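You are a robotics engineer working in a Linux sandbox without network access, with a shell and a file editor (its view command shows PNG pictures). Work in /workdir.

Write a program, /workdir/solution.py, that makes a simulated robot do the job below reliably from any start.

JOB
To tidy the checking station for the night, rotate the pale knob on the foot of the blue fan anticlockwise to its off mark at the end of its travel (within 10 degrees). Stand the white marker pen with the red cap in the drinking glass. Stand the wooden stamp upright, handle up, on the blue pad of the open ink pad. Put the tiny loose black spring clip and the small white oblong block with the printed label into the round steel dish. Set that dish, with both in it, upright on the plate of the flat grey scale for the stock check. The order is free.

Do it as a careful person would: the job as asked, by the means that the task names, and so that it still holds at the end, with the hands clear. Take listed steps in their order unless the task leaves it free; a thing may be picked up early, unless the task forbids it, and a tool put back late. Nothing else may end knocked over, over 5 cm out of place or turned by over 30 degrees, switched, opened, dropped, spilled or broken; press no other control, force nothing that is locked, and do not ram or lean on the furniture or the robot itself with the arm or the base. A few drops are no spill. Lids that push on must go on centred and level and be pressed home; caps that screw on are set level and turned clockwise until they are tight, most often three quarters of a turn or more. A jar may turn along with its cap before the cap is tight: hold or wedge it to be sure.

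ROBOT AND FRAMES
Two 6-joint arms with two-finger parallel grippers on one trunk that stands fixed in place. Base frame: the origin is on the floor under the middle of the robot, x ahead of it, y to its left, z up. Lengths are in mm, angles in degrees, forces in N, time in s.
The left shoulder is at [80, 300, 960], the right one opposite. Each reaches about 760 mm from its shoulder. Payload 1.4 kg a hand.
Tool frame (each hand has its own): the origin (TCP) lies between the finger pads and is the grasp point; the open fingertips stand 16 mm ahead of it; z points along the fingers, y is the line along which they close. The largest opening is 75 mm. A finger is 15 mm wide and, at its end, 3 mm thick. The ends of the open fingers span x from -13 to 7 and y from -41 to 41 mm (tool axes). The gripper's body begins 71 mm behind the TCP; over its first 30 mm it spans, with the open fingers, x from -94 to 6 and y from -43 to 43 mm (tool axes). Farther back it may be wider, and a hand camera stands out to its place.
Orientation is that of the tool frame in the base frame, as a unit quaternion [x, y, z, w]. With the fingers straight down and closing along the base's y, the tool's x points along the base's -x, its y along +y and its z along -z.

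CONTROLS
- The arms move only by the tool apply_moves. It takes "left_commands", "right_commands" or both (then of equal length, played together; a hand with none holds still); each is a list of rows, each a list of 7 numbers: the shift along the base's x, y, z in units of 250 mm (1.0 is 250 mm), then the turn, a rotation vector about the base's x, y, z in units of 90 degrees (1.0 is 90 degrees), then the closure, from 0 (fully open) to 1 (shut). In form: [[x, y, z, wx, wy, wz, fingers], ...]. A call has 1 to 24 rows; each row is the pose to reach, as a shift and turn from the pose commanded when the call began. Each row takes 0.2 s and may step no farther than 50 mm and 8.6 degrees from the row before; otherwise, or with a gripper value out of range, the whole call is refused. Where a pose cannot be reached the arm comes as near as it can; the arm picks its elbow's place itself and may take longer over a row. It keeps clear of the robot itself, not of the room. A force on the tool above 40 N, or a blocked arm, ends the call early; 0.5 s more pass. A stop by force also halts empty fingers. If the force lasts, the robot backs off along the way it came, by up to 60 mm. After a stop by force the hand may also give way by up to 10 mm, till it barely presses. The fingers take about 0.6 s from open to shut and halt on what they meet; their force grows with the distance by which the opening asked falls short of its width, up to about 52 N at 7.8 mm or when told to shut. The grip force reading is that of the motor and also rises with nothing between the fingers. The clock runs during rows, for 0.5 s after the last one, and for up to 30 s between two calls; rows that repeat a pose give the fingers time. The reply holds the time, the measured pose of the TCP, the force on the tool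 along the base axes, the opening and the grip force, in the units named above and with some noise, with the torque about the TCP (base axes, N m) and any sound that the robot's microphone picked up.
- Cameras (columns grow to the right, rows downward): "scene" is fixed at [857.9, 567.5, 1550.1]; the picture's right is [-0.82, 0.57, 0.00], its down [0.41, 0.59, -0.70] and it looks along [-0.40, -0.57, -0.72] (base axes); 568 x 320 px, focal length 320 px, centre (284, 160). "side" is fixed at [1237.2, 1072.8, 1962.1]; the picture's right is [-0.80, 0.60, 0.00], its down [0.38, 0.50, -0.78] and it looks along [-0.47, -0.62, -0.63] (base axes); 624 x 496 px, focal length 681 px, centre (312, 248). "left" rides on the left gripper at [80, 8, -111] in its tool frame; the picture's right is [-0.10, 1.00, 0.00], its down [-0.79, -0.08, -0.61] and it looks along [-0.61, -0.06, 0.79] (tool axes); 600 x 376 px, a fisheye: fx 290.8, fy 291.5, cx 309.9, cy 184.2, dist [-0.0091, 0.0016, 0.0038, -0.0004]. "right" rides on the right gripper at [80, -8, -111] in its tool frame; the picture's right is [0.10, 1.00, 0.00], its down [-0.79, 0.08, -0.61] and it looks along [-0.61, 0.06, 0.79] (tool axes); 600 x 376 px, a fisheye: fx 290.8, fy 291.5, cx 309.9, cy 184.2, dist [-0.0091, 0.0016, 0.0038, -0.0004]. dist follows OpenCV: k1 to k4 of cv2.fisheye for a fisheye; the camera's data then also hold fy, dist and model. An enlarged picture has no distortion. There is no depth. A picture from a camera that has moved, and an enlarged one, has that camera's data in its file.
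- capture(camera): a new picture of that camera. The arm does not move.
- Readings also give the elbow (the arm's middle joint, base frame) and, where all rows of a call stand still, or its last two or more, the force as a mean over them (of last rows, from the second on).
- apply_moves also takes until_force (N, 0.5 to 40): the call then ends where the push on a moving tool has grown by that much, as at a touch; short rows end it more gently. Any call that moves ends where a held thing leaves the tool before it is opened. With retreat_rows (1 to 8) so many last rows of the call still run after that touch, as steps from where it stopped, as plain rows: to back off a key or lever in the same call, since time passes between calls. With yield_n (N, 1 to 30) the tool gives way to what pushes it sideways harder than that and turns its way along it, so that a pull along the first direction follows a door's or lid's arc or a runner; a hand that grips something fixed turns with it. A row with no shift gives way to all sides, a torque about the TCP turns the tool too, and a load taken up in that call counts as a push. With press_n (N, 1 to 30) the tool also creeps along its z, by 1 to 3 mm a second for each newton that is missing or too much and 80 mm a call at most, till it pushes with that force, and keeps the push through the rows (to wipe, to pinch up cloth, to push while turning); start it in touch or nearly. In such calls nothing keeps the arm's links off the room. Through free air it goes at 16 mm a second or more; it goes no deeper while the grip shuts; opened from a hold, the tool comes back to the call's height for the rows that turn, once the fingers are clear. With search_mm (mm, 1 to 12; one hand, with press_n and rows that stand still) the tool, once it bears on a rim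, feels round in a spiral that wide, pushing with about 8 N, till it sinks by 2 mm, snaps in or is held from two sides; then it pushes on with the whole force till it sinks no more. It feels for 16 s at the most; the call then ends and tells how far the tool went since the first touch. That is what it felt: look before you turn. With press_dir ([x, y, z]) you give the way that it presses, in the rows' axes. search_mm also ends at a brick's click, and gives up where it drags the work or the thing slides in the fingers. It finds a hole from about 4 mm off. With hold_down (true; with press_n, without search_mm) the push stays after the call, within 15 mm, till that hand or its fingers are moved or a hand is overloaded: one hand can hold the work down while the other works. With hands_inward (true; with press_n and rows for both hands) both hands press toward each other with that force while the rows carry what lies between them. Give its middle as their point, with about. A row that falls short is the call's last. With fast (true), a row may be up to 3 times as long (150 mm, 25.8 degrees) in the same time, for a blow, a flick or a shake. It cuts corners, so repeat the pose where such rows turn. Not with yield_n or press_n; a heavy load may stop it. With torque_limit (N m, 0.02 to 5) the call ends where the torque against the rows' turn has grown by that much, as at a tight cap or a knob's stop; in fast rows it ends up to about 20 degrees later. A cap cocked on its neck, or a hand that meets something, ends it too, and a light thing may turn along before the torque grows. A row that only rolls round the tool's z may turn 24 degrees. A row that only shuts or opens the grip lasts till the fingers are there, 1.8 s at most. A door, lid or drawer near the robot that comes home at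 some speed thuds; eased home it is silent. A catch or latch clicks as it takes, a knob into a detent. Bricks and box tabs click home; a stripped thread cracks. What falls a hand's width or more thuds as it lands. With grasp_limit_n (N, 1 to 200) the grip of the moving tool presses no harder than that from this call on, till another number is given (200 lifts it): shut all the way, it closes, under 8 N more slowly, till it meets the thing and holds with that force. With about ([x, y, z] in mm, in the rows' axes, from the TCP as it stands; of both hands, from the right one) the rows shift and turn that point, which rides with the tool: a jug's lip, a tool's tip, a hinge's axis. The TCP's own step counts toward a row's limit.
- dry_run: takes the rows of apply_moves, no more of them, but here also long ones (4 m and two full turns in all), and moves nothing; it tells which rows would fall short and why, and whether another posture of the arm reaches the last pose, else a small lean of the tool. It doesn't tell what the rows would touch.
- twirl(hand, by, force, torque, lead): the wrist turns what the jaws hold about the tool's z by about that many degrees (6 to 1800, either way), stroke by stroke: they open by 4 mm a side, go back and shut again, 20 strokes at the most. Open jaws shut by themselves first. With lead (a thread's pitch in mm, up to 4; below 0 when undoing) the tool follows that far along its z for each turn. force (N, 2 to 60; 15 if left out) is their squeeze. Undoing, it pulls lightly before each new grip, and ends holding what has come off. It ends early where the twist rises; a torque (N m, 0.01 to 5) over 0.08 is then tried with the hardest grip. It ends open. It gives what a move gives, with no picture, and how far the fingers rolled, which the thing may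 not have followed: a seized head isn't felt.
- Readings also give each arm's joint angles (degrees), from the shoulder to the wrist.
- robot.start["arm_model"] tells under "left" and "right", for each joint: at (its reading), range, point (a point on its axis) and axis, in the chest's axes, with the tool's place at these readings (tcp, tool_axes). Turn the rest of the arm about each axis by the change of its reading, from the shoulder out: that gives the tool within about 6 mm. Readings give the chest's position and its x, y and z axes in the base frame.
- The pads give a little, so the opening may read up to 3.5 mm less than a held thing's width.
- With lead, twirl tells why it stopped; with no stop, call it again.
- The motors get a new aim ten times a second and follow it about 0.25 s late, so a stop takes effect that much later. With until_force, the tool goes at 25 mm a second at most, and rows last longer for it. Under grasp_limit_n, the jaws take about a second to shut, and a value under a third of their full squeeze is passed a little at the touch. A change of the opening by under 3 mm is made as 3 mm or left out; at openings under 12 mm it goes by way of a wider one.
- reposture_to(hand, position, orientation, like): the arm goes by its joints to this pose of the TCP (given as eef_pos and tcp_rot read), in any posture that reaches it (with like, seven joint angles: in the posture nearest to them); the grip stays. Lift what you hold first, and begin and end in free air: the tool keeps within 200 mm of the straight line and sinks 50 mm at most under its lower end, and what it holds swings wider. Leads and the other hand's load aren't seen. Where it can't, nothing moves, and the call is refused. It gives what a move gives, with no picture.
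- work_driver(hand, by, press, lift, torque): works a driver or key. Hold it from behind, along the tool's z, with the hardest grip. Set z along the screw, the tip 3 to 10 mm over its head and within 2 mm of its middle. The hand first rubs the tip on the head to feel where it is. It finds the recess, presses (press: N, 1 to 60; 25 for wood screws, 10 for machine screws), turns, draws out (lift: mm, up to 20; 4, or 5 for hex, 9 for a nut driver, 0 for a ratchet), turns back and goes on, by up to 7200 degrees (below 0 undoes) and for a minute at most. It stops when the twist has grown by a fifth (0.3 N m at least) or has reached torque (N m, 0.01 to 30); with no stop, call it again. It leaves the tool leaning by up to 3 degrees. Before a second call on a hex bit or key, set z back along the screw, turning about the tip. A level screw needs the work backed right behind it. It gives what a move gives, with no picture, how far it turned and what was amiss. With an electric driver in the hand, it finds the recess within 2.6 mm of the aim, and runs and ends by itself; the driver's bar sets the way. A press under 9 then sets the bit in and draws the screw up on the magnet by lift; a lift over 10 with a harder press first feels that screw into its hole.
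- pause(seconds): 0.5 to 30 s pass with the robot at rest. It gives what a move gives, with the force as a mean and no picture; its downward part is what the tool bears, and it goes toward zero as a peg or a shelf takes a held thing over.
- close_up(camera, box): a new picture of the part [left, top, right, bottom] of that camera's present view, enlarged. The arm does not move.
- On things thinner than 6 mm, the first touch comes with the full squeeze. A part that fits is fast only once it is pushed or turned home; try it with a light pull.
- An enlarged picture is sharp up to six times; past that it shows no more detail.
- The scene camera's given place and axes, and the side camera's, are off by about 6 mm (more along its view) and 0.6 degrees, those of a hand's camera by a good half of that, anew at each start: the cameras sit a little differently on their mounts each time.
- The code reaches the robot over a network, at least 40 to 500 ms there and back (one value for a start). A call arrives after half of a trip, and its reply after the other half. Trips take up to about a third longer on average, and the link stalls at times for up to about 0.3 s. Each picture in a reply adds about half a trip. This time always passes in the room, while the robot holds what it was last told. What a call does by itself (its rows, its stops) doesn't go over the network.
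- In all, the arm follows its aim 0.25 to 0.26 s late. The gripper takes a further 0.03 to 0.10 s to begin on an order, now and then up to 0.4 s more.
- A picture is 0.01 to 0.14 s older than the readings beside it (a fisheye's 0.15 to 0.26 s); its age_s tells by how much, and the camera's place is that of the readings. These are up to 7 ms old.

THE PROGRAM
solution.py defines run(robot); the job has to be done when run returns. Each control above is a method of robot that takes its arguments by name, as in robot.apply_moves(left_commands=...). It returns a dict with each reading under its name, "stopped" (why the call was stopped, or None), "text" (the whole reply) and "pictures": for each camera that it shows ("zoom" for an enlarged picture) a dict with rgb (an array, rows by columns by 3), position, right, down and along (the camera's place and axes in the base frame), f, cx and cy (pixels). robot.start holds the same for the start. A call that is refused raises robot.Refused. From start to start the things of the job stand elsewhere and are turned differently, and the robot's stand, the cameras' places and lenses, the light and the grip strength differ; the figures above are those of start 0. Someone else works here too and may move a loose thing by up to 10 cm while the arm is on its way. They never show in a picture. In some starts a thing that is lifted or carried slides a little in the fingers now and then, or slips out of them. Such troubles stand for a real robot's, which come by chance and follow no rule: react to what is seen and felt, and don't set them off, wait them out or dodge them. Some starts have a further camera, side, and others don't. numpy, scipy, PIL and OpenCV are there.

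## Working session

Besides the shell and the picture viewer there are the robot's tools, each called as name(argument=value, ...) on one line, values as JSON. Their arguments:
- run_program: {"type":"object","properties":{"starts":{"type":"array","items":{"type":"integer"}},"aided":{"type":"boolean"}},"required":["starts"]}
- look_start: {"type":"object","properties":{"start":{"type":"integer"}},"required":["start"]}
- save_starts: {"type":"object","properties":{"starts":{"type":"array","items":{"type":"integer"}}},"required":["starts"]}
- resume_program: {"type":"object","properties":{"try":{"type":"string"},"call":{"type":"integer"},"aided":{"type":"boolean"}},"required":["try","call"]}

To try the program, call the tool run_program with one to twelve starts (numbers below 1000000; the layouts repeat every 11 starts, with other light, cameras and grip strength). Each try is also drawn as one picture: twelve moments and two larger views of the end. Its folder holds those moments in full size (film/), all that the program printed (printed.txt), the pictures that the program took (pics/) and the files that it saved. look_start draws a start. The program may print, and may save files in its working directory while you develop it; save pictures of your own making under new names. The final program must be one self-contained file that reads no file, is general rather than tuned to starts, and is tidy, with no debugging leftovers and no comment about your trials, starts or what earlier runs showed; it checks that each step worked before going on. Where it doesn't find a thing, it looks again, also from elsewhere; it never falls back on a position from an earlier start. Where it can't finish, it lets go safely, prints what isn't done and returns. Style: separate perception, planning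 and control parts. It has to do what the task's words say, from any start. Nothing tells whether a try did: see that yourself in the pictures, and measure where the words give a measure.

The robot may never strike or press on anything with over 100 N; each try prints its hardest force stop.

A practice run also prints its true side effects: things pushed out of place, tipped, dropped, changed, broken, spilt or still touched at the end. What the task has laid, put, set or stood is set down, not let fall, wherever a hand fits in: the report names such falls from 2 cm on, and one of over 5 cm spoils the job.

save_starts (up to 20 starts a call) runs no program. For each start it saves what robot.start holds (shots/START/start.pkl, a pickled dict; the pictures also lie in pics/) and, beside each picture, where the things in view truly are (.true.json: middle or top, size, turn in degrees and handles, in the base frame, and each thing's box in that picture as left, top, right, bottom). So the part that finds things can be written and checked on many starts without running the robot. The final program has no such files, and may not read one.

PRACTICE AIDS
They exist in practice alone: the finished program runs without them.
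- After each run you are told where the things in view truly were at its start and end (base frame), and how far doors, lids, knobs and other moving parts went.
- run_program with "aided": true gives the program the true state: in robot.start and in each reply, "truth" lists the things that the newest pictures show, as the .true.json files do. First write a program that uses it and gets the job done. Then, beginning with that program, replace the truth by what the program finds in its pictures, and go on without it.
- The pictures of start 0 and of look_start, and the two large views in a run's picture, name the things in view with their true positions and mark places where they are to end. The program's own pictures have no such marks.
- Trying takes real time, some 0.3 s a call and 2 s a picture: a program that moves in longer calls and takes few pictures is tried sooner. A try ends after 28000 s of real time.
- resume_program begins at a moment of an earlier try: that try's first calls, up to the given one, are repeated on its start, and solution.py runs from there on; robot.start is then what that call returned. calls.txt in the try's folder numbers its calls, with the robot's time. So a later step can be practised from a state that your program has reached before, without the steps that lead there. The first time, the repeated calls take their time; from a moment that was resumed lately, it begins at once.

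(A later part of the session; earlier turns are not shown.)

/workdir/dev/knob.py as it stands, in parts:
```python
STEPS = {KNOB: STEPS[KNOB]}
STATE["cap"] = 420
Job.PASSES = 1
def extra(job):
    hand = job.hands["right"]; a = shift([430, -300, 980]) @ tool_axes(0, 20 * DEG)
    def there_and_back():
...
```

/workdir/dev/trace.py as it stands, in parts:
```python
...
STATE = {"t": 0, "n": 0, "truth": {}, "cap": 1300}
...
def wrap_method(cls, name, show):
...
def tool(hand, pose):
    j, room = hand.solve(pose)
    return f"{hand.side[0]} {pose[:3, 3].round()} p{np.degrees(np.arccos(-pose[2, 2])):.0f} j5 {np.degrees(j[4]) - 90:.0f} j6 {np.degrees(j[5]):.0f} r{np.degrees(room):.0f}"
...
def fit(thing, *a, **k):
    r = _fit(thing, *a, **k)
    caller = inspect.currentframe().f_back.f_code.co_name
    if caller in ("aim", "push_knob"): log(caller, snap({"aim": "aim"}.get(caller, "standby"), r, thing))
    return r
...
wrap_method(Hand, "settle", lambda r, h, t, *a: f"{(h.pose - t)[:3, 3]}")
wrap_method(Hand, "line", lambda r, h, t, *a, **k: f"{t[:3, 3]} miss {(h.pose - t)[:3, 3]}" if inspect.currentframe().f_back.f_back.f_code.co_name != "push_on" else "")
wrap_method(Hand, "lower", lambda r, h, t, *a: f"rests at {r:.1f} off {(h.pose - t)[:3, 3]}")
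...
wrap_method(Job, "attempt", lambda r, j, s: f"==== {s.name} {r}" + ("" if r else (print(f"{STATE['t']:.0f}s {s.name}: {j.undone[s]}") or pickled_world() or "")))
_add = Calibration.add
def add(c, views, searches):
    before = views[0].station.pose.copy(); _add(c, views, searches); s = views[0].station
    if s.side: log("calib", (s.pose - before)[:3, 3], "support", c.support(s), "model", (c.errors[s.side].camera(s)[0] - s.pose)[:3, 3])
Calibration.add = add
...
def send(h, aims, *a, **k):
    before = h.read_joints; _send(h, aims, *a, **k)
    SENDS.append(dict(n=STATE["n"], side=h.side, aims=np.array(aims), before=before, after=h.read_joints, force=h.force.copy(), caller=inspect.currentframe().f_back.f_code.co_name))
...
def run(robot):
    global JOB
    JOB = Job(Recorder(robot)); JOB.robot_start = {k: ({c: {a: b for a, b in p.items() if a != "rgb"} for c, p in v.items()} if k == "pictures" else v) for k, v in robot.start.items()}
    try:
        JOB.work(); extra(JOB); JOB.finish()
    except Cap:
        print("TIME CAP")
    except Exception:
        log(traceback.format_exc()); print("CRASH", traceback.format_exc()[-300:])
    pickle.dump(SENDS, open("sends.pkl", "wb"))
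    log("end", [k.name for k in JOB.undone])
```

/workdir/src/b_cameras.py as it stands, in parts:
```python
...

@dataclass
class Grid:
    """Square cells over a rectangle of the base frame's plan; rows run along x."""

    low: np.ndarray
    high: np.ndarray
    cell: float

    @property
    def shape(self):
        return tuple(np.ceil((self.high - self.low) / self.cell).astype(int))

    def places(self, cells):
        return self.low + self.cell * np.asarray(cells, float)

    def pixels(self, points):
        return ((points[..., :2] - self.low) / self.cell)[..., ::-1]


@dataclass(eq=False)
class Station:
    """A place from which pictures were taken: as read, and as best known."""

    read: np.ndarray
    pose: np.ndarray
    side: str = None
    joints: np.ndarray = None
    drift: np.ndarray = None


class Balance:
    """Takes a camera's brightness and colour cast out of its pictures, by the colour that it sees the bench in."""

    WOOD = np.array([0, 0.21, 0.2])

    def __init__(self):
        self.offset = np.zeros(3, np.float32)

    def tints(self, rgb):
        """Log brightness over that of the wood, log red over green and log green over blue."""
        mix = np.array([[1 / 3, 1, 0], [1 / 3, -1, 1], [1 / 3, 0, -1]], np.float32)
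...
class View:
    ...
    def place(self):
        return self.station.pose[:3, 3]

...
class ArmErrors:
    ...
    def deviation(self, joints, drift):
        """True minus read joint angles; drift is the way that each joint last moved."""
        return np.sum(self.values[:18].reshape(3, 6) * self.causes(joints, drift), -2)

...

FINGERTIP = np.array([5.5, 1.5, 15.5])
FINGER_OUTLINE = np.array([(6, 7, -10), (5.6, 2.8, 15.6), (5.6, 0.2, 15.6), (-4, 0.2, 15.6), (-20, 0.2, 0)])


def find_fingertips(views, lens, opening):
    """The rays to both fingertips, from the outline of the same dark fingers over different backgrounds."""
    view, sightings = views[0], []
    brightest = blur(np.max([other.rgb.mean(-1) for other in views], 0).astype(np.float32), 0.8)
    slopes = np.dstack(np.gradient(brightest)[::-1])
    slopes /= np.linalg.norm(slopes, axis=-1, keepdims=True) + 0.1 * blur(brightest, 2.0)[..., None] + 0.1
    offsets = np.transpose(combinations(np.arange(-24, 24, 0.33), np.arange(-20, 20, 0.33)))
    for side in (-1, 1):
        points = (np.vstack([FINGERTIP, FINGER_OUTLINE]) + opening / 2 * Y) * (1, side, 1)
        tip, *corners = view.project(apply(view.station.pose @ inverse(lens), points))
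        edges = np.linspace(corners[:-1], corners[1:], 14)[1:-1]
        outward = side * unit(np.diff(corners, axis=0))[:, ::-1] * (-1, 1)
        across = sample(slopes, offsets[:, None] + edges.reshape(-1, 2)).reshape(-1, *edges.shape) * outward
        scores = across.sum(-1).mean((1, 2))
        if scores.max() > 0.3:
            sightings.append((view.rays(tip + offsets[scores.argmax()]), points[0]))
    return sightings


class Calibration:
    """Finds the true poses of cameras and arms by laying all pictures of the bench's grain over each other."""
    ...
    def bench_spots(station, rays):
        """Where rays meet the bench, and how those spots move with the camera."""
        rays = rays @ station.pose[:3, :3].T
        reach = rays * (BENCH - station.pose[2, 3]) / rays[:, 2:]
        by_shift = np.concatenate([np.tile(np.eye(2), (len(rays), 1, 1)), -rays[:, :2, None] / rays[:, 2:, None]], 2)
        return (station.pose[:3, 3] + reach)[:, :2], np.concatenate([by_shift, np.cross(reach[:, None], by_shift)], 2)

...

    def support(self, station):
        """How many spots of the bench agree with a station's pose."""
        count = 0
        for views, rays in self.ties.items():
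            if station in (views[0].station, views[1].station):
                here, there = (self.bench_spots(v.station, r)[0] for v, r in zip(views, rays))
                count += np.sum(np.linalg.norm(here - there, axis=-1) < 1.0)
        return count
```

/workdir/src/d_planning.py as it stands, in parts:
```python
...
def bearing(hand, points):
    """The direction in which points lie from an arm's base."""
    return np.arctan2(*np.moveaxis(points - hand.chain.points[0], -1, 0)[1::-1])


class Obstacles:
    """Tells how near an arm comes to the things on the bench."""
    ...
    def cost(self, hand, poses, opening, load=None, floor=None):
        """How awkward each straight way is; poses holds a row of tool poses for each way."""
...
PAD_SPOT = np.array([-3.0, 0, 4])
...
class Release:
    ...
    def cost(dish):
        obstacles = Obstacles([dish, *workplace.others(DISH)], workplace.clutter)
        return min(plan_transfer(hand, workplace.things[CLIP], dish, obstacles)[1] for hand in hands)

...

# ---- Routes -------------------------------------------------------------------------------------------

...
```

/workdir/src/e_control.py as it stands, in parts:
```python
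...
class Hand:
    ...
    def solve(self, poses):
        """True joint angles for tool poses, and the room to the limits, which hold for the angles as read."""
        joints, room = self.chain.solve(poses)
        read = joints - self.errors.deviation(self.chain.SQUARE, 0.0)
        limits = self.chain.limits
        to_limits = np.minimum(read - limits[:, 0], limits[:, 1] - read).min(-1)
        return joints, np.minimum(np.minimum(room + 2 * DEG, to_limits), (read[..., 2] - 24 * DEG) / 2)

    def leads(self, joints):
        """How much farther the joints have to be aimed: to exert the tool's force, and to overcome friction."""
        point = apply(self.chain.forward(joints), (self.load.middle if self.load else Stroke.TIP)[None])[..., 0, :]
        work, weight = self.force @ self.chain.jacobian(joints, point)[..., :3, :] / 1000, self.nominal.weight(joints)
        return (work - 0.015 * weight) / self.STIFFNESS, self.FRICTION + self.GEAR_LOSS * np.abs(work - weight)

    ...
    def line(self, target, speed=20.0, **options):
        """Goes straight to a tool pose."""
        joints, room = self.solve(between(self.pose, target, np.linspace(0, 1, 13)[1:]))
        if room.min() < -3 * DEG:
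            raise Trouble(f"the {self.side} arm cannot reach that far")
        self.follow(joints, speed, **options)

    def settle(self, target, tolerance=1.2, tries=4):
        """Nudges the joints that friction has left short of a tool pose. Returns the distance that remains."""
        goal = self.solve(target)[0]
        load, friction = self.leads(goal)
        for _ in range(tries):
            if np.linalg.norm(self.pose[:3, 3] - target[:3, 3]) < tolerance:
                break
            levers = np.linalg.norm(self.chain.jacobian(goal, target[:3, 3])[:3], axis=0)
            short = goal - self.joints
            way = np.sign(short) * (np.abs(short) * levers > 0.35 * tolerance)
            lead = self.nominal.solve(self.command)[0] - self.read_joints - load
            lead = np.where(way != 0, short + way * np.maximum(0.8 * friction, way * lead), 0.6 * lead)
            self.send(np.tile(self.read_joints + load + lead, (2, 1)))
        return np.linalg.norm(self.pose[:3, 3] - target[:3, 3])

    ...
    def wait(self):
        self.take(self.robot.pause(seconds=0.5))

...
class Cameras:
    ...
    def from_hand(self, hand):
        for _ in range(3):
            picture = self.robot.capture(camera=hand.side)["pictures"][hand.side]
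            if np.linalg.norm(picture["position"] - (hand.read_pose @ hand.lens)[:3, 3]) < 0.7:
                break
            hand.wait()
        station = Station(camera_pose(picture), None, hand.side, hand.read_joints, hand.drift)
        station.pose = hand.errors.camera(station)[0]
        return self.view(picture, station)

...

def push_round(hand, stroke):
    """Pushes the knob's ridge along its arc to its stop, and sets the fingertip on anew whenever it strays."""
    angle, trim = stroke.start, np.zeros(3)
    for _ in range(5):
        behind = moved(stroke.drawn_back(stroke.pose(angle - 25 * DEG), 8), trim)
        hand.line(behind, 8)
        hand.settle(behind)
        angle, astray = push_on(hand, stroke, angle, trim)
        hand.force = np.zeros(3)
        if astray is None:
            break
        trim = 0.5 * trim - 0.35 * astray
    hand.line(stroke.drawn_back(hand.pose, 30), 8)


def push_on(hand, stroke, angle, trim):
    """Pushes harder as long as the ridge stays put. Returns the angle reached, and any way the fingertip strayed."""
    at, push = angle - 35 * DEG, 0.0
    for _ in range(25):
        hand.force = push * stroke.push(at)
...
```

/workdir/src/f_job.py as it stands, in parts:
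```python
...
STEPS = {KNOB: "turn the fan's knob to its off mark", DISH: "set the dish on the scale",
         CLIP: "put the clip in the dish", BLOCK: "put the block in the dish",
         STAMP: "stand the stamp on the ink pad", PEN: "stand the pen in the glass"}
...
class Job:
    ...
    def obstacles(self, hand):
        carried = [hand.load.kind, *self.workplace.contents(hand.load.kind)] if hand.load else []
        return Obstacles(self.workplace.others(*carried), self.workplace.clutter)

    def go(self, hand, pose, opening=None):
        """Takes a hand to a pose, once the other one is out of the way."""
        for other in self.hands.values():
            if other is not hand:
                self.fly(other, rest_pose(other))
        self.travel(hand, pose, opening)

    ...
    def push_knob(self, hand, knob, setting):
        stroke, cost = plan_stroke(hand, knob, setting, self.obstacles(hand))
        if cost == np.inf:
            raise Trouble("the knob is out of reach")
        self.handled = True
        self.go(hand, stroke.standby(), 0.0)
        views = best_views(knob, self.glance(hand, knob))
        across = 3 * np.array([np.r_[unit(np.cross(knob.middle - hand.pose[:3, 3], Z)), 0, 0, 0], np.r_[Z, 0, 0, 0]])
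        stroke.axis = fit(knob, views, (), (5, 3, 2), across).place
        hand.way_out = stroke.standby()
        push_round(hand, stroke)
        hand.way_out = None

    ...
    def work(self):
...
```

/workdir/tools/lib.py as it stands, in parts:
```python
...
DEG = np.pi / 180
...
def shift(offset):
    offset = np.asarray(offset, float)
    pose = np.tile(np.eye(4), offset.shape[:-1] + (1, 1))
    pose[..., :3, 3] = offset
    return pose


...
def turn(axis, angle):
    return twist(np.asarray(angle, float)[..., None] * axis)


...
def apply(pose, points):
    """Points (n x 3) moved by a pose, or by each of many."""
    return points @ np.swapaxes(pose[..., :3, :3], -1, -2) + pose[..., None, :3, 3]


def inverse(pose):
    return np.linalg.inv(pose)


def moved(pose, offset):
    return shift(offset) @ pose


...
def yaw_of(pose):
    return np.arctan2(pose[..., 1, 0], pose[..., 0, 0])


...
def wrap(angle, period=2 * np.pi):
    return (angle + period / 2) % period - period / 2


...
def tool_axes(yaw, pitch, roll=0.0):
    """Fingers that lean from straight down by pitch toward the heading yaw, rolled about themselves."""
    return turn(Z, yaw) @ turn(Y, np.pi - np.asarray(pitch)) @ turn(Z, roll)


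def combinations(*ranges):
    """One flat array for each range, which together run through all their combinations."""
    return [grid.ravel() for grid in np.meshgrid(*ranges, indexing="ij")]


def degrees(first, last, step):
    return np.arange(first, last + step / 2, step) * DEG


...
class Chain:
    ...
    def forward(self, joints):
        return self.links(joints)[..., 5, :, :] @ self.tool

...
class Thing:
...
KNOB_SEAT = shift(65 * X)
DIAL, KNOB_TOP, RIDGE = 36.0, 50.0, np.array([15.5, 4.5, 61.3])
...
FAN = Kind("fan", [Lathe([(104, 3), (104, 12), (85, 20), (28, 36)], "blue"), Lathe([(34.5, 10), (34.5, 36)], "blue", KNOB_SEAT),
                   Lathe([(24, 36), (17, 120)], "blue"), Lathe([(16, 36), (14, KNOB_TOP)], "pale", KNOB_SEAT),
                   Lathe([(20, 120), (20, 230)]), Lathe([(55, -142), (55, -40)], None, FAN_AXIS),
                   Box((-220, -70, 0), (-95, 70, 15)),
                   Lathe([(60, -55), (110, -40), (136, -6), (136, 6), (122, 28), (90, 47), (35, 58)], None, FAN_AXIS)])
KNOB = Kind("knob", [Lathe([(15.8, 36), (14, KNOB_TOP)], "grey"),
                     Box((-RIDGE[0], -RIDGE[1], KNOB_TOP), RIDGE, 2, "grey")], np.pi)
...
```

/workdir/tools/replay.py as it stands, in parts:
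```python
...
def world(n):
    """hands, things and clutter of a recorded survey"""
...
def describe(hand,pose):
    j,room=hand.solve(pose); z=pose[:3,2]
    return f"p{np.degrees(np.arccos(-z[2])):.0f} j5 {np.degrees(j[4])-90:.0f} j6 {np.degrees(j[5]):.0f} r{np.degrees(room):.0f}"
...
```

View /tmp/m.png

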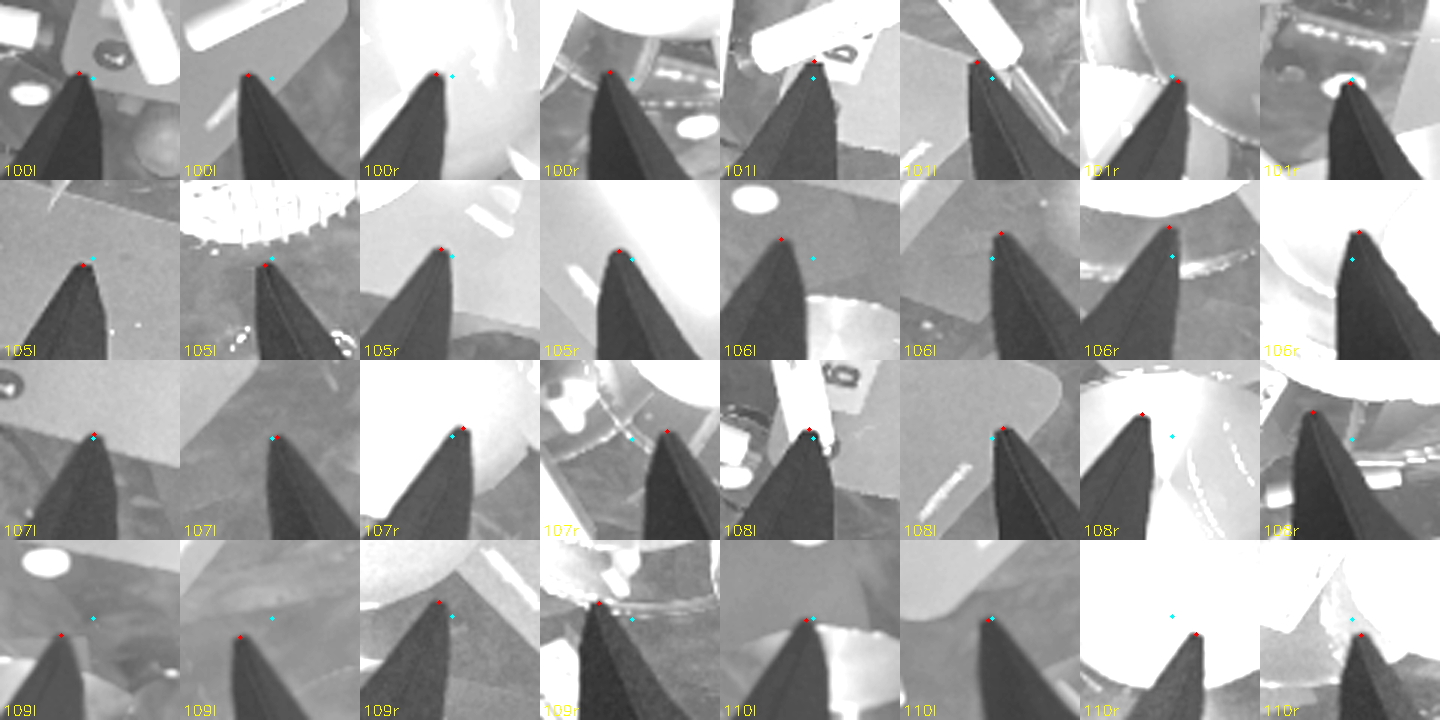

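```bash
cd /workdir && python - <<'EOF'
p='src/b_cameras.py'; s=open(p).read()
s=s.replace('''FINGERTIP = np.array([5.5, 1.5, 15.5])
FINGER_OUTLINE = np.array([(6, 7, -10), (5.6, 2.8, 15.6), (5.6, 0.2, 15.6), (-4, 0.2, 15.6), (-20, 0.2, 0)])
''','''FINGERTIP = np.array([5.9, 1.4, 15.9])
FINGER_OUTLINE = np.array([(6, 7, -10), (5.9, 2.7, 15.9), (5.9, 0.1, 15.9), (-4, 0.1, 15.9), (-20, 0.1, 0)])
''').replace("if scores.max() > 0.3:","if scores.max() > 0.4:")
a=s.index("\n    def support(self, station):")
s=s[:a]
open(p,'w').write(s)

p='src/d_planning.py'; s=open(p).read()
a=s.index("@dataclass\nclass Stroke:"); b=s.index("# ---- Routes")
s=s[:a]+'''@dataclass
class Stroke:
    """The flat end of the shut fingers, lying on its side, pushes the knob's ridge round by its near end.

    The fan's cage leaves no room for the gripper to take hold of the knob. The track is the way of the fingers' left
    corner, in a frame that stands on the knob's axis. It comes in over the knob's rim and ends on the knob's top.
    """

    frame: np.ndarray
    axes: np.ndarray

    CORNER = np.array([-6.5, 0, 16])
    TRACK = np.array([(-52, 12, 57), (-36, 3, 56.3), (-14, -3.5, 56.3), (-11, -4.4, 56), (-5, -6, 54), (5, -8.7, 54)])
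    RIM = -17.0

    def pose(self, along):
        """The tool's pose at some distance along the frame's x."""
        corner = np.array([np.interp(along, self.TRACK[:, 0], column) for column in self.TRACK.T])
        return shift(apply(self.frame, corner[None])[0] - self.axes[..., :3, :3] @ self.CORNER) @ self.axes

    def miss(self, pose, along):
        """How far the fingers' corner is from its place on the track, with the tool at a pose."""
        return (apply(pose, self.CORNER[None]) - apply(self.pose(along), self.CORNER[None]))[0]

    @property
    def standby(self):
        return self.pose(self.TRACK[0, 0])


def plan_stroke(hand, knob, setting, obstacles):
    """The best way for a hand to push the knob anticlockwise by its setting, up to 80 degrees, and its cost."""
    ahead = bearing(hand, knob.place)
    start = ahead - np.pi / 2 - setting / 2
    start += wrap(yaw_of(knob.pose) - start, np.pi)
    way = start + min(setting, 82 * DEG) + 52 * DEG
    yaws, pitches, rolls = combinations(way + degrees(-21, 30, 3), degrees(42, 78, 3), degrees(-100, -80, 10))
    strokes = Stroke(shift(knob.place) @ turn(Z, way), tool_axes(yaws, pitches, rolls))
    poses = np.stack([strokes.pose(along) for along in Stroke.TRACK[[0, 2, 4, 5], 0]], 1)
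    costs = (obstacles.cost(hand, poses, 0.0, None, knob.place[2] + RIDGE[2]) + 2 * (rolls + np.pi / 2) ** 2
             + 12 * (yaws - way) ** 2 + 3 * (pitches - 69 * DEG) ** 2)
    return Stroke(strokes.frame, strokes.axes[costs.argmin()]), costs.min()


'''+s[b:]
open(p,'w').write(s)

p='src/e_control.py'; s=open(p).read()
a=s.index("def push_round(hand, stroke):")
s=s[:a]+'''def push_round(hand, stroke):
    """Creeps along a stroke's track, trimming its aim on the way to the knob, until the track ends or it is held up.

    Returns how far along the track the fingers got.
    """
    first, last = Stroke.TRACK[[0, -1], 0]
    ways = np.sign(hand.solve(stroke.pose(Stroke.RIM))[0] - hand.solve(stroke.standby)[0])
    trim = np.zeros(3)
    for along in np.linspace(first, last, 30)[1:]:
        hand.creep(moved(stroke.pose(along), trim), ways)
        miss = stroke.miss(hand.pose, along)
        lag = -miss @ stroke.frame[:3, 0]
        if along < Stroke.RIM:
            trim -= 0.6 * miss
        elif lag > 8:
            break
    hand.line(stroke.standby, 8)
    return along - lag
'''
s=s.replace('''        """How much farther the joints have to be aimed: to exert the tool's force, and to overcome friction."""
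        point = apply(self.chain.forward(joints), (self.load.middle if self.load else Stroke.TIP)[None])[..., 0, :]
''','''        """How much farther the joints have to be aimed: to bear the load, and to overcome friction."""
        point = apply(self.chain.forward(joints), (self.load.middle if self.load else PAD_SPOT)[None])[..., 0, :]
''')
s=s.replace('''    def settle(self, target, tolerance=1.2, tries=4):''','''    def creep(self, target, ways):
        """Takes a short step to a tool pose, with each joint kept leaning on its friction in a given way."""
        goal = self.solve(target)[0]
        load, friction = self.leads(goal)
        self.send(np.tile(goal - self.errors.deviation(goal, ways) + load + friction * ways, (2, 1)))

    def settle(self, target, tolerance=1.2, tries=4):''')
s=s.replace("[:3, 3]) < 0.7:\n                break\n            hand.wait()","[:3, 3]) < 1.8:\n                break\n            hand.wait()")
open(p,'w').write(s)

p='src/f_job.py'; s=open(p).read()
s=s.replace('''        self.go(hand, stroke.standby(), 0.0)''','''        self.go(hand, stroke.standby, 0.0)''')
s=s.replace('''        stroke.axis = fit(knob, views, (), (5, 3, 2), across).place
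        hand.way_out = stroke.standby()
''','''        stroke.frame = moved(stroke.frame, fit(knob, views, (), (5, 3, 2), across).place - knob.place)
        hand.way_out = stroke.standby
''')
open(p,'w').write(s)

p='dev/trace.py'; s=open(p).read()
import re
s=re.sub(r'wrap_method\(G, "plan_stroke".*\n','''wrap_method(G, "plan_stroke", lambda r, h, *a: f"cost {r[1]:.1f} way {np.degrees(yaw_of(r[0].frame)):.0f} yaw {np.degrees(np.arctan2(r[0].axes[1, 2], r[0].axes[0, 2])):.0f} " + tool(h, r[0].standby))\n''',s)
s=re.sub(r'wrap_method\(Stroke, "angle".*\n','''wrap_method(Stroke, "miss", lambda r, s, p, a: f"{a:.0f} at {apply(inverse(s.frame) @ p, s.CORNER[None])[0]} miss {r} felt {STATE['reply']['right_contact_force']} knob {STATE['truth'].get('desk fan speed dial', {}).get('now')}")\nwrap_method(G, "push_round", lambda r, *a: f"got to {r:.1f}")\n''',s)
s=s.replace(''' if inspect.currentframe().f_back.f_back.f_code.co_name != "push_on" else "")''',')')
s=s.replace("c.support(s)","support(c, s)")
s=s.replace("_add = Calibration.add",'''def support(C, station):
    count = 0
    for views, rays in C.ties.items():
        if station in (views[0].station, views[1].station):
            here, there = (C.bench_spots(v.station, r)[0] for v, r in zip(views, rays)); count += np.sum(np.linalg.norm(here - there, axis=-1) < 1.0)
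    return count
wrap_method(Job, "survey", lambda r, j: "; ".join(f"{s} sightings {len(h.errors.sightings)} mount {h.errors.values[18:21]} {np.degrees(h.errors.values[21:24])}" for s, h in j.hands.items()))
_add = Calibration.add''')
s=s.replace("    try:\n        JOB.work()","    pickle.dump(JOB.robot_start, open('start.pkl', 'wb'))\n    try:\n        JOB.work()")
open(p,'w').write(s)
open('dev/knob.py','w').write('STEPS = {KNOB: STEPS[KNOB]}\nSTATE["cap"] = 420\nJob.PASSES = 1\nclip_goes_first = lambda *a: False\n')
EOF
python build.py trace knob && cat > /tmp/p7.py <<'EOF'
import sys; sys.path.insert(0,'/workdir/tools')
from replay import *
for n in range(100,111):
    hands,T,cl=world(n); h=hands['right']; out=[]
    for setting in (80,60,120):
        knob=Thing(KNOB,T[FAN].pose@KNOB_SEAT@turn(Z,np.pi-setting*DEG))
        s,c=plan_stroke(h,knob,setting*DEG,Obstacles(T.values(),cl))
        dj=np.degrees(h.solve(s.pose(-17))[0]-h.solve(s.pose(-36))[0]); dj2=np.degrees(h.solve(s.pose(-36))[0]-h.solve(s.standby)[0])
        out.append(f"c{c:.1f} way {np.degrees(yaw_of(s.frame)):.0f} yaw {np.degrees(np.arctan2(s.axes[1,2],s.axes[0,2])):.0f} {describe(h,s.pose(0))}"+(f" dj {dj2.round(1)} {dj.round(1)}" if setting==80 else ""))
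    print(n,knob.place[:2].round(),' | '.join(out))
EOF
OMP_NUM_THREADS=1 python /tmp/p7.py
```

```text
100 [ 729. -131.] c0.0 way -5 yaw -5 p69 j5 26 j6 -79 r21 dj [-1.8  1.7 -3.5  1.3 -1.6 -0.9] [-1.6  2.7 -5.7  2.7 -1.4 -0.7] | c0.0 way -5 yaw -5 p69 j5 26 j6 -79 r21 | c2.4 way -43 yaw -19 p66 j5 40 j6 -77 r11
101 [ 728. -174.] c0.0 way -2 yaw -2 p69 j5 18 j6 -83 r26 dj [-1.7  1.9 -4.   1.8 -1.6 -0.7] [-1.4  2.6 -5.8  3.  -1.3 -0.6] | c0.0 way -2 yaw -2 p69 j5 18 j6 -83 r26 | c1.4 way -40 yaw -22 p60 j5 36 j6 -54 r10
102 [ 682. -136.] c0.0 way -5 yaw -5 p69 j5 27 j6 -79 r31 dj [-2.   1.4 -2.7  0.8 -1.8 -1. ] [-1.8  2.  -4.5  2.1 -1.6 -0.9] | c0.0 way -5 yaw -5 p69 j5 27 j6 -79 r31 | c1.4 way -43 yaw -25 p57 j5 41 j6 -45 r14
103 [ 750. -129.] c0.0 way -3 yaw -3 p69 j5 23 j6 -80 r17 dj [-1.7  2.1 -4.3  1.8 -1.5 -0.8] [-1.4  3.2 -6.8  3.4 -1.3 -0.7] | c0.0 way -3 yaw -3 p69 j5 23 j6 -80 r17 | c2.8 way -41 yaw -14 p69 j5 35 j6 -74 r10
104 [ 750. -105.] c0.0 way -2 yaw -2 p69 j5 24 j6 -80 r14 dj [-1.7  2.2 -4.5  1.9 -1.5 -0.8] [-1.4  3.5 -7.4  3.7 -1.3 -0.7] | c0.0 way -2 yaw -2 p69 j5 24 j6 -80 r14 | c3.5 way -40 yaw -10 p72 j5 34 j6 -77 r9
105 [ 680. -288.] c0.0 way -5 yaw -5 p69 j5 11 j6 -85 r30 dj [-1.8  1.6 -3.7  2.  -1.7 -0.7] [-1.3  2.  -5.   2.9 -1.2 -0.5] | c0.0 way -5 yaw -5 p69 j5 11 j6 -85 r30 | c0.5 way -43 yaw -40 p51 j5 38 j6 -40 r15
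106 [687. -76.] c0.0 way -2 yaw -2 p69 j5 29 j6 -77 r25 dj [-1.9  1.5 -2.8  0.8 -1.7 -1. ] [-1.7  2.3 -4.9  2.2 -1.5 -0.9] | c0.0 way -2 yaw -2 p69 j5 29 j6 -77 r25 | c1.8 way -40 yaw -19 p66 j5 46 j6 -72 r13
107 [ 679. -132.] c0.0 way -4 yaw -4 p69 j5 26 j6 -79 r31 dj [-2.   1.4 -2.8  0.9 -1.8 -1. ] [-1.8  2.  -4.5  2.1 -1.6 -0.9] | c0.0 way -4 yaw -4 p69 j5 26 j6 -79 r31 | c1.3 way -42 yaw -27 p57 j5 43 j6 -42 r12
108 [ 742. -108.] c0.0 way -2 yaw -2 p69 j5 24 j6 -80 r17 dj [-1.7  2.  -4.1  1.7 -1.5 -0.8] [-1.5  3.1 -6.7  3.3 -1.3 -0.7] | c0.0 way -2 yaw -2 p69 j5 24 j6 -80 r17 | c2.8 way -40 yaw -13 p72 j5 37 j6 -75 r10
109 [683. -80.] c0.0 way -5 yaw -5 p69 j5 32 j6 -75 r25 dj [-2.   1.3 -2.5  0.5 -1.7 -1.1] [-1.8  2.1 -4.5  1.8 -1.6 -1. ] | c0.0 way -5 yaw -5 p69 j5 32 j6 -75 r25 | c2.2 way -43 yaw -19 p63 j5 44 j6 -70 r14
110 [746. -87.] c0.0 way -4 yaw -4 p69 j5 28 j6 -77 r12 dj [-1.7  2.1 -4.1  1.5 -1.5 -0.9] [-1.5  3.4 -7.1  3.4 -1.4 -0.8] | c0.0 way -4 yaw -4 p69 j5 28 j6 -77 r12 | c4.4 way -42 yaw -12 p72 j5 38 j6 -74 r6
```

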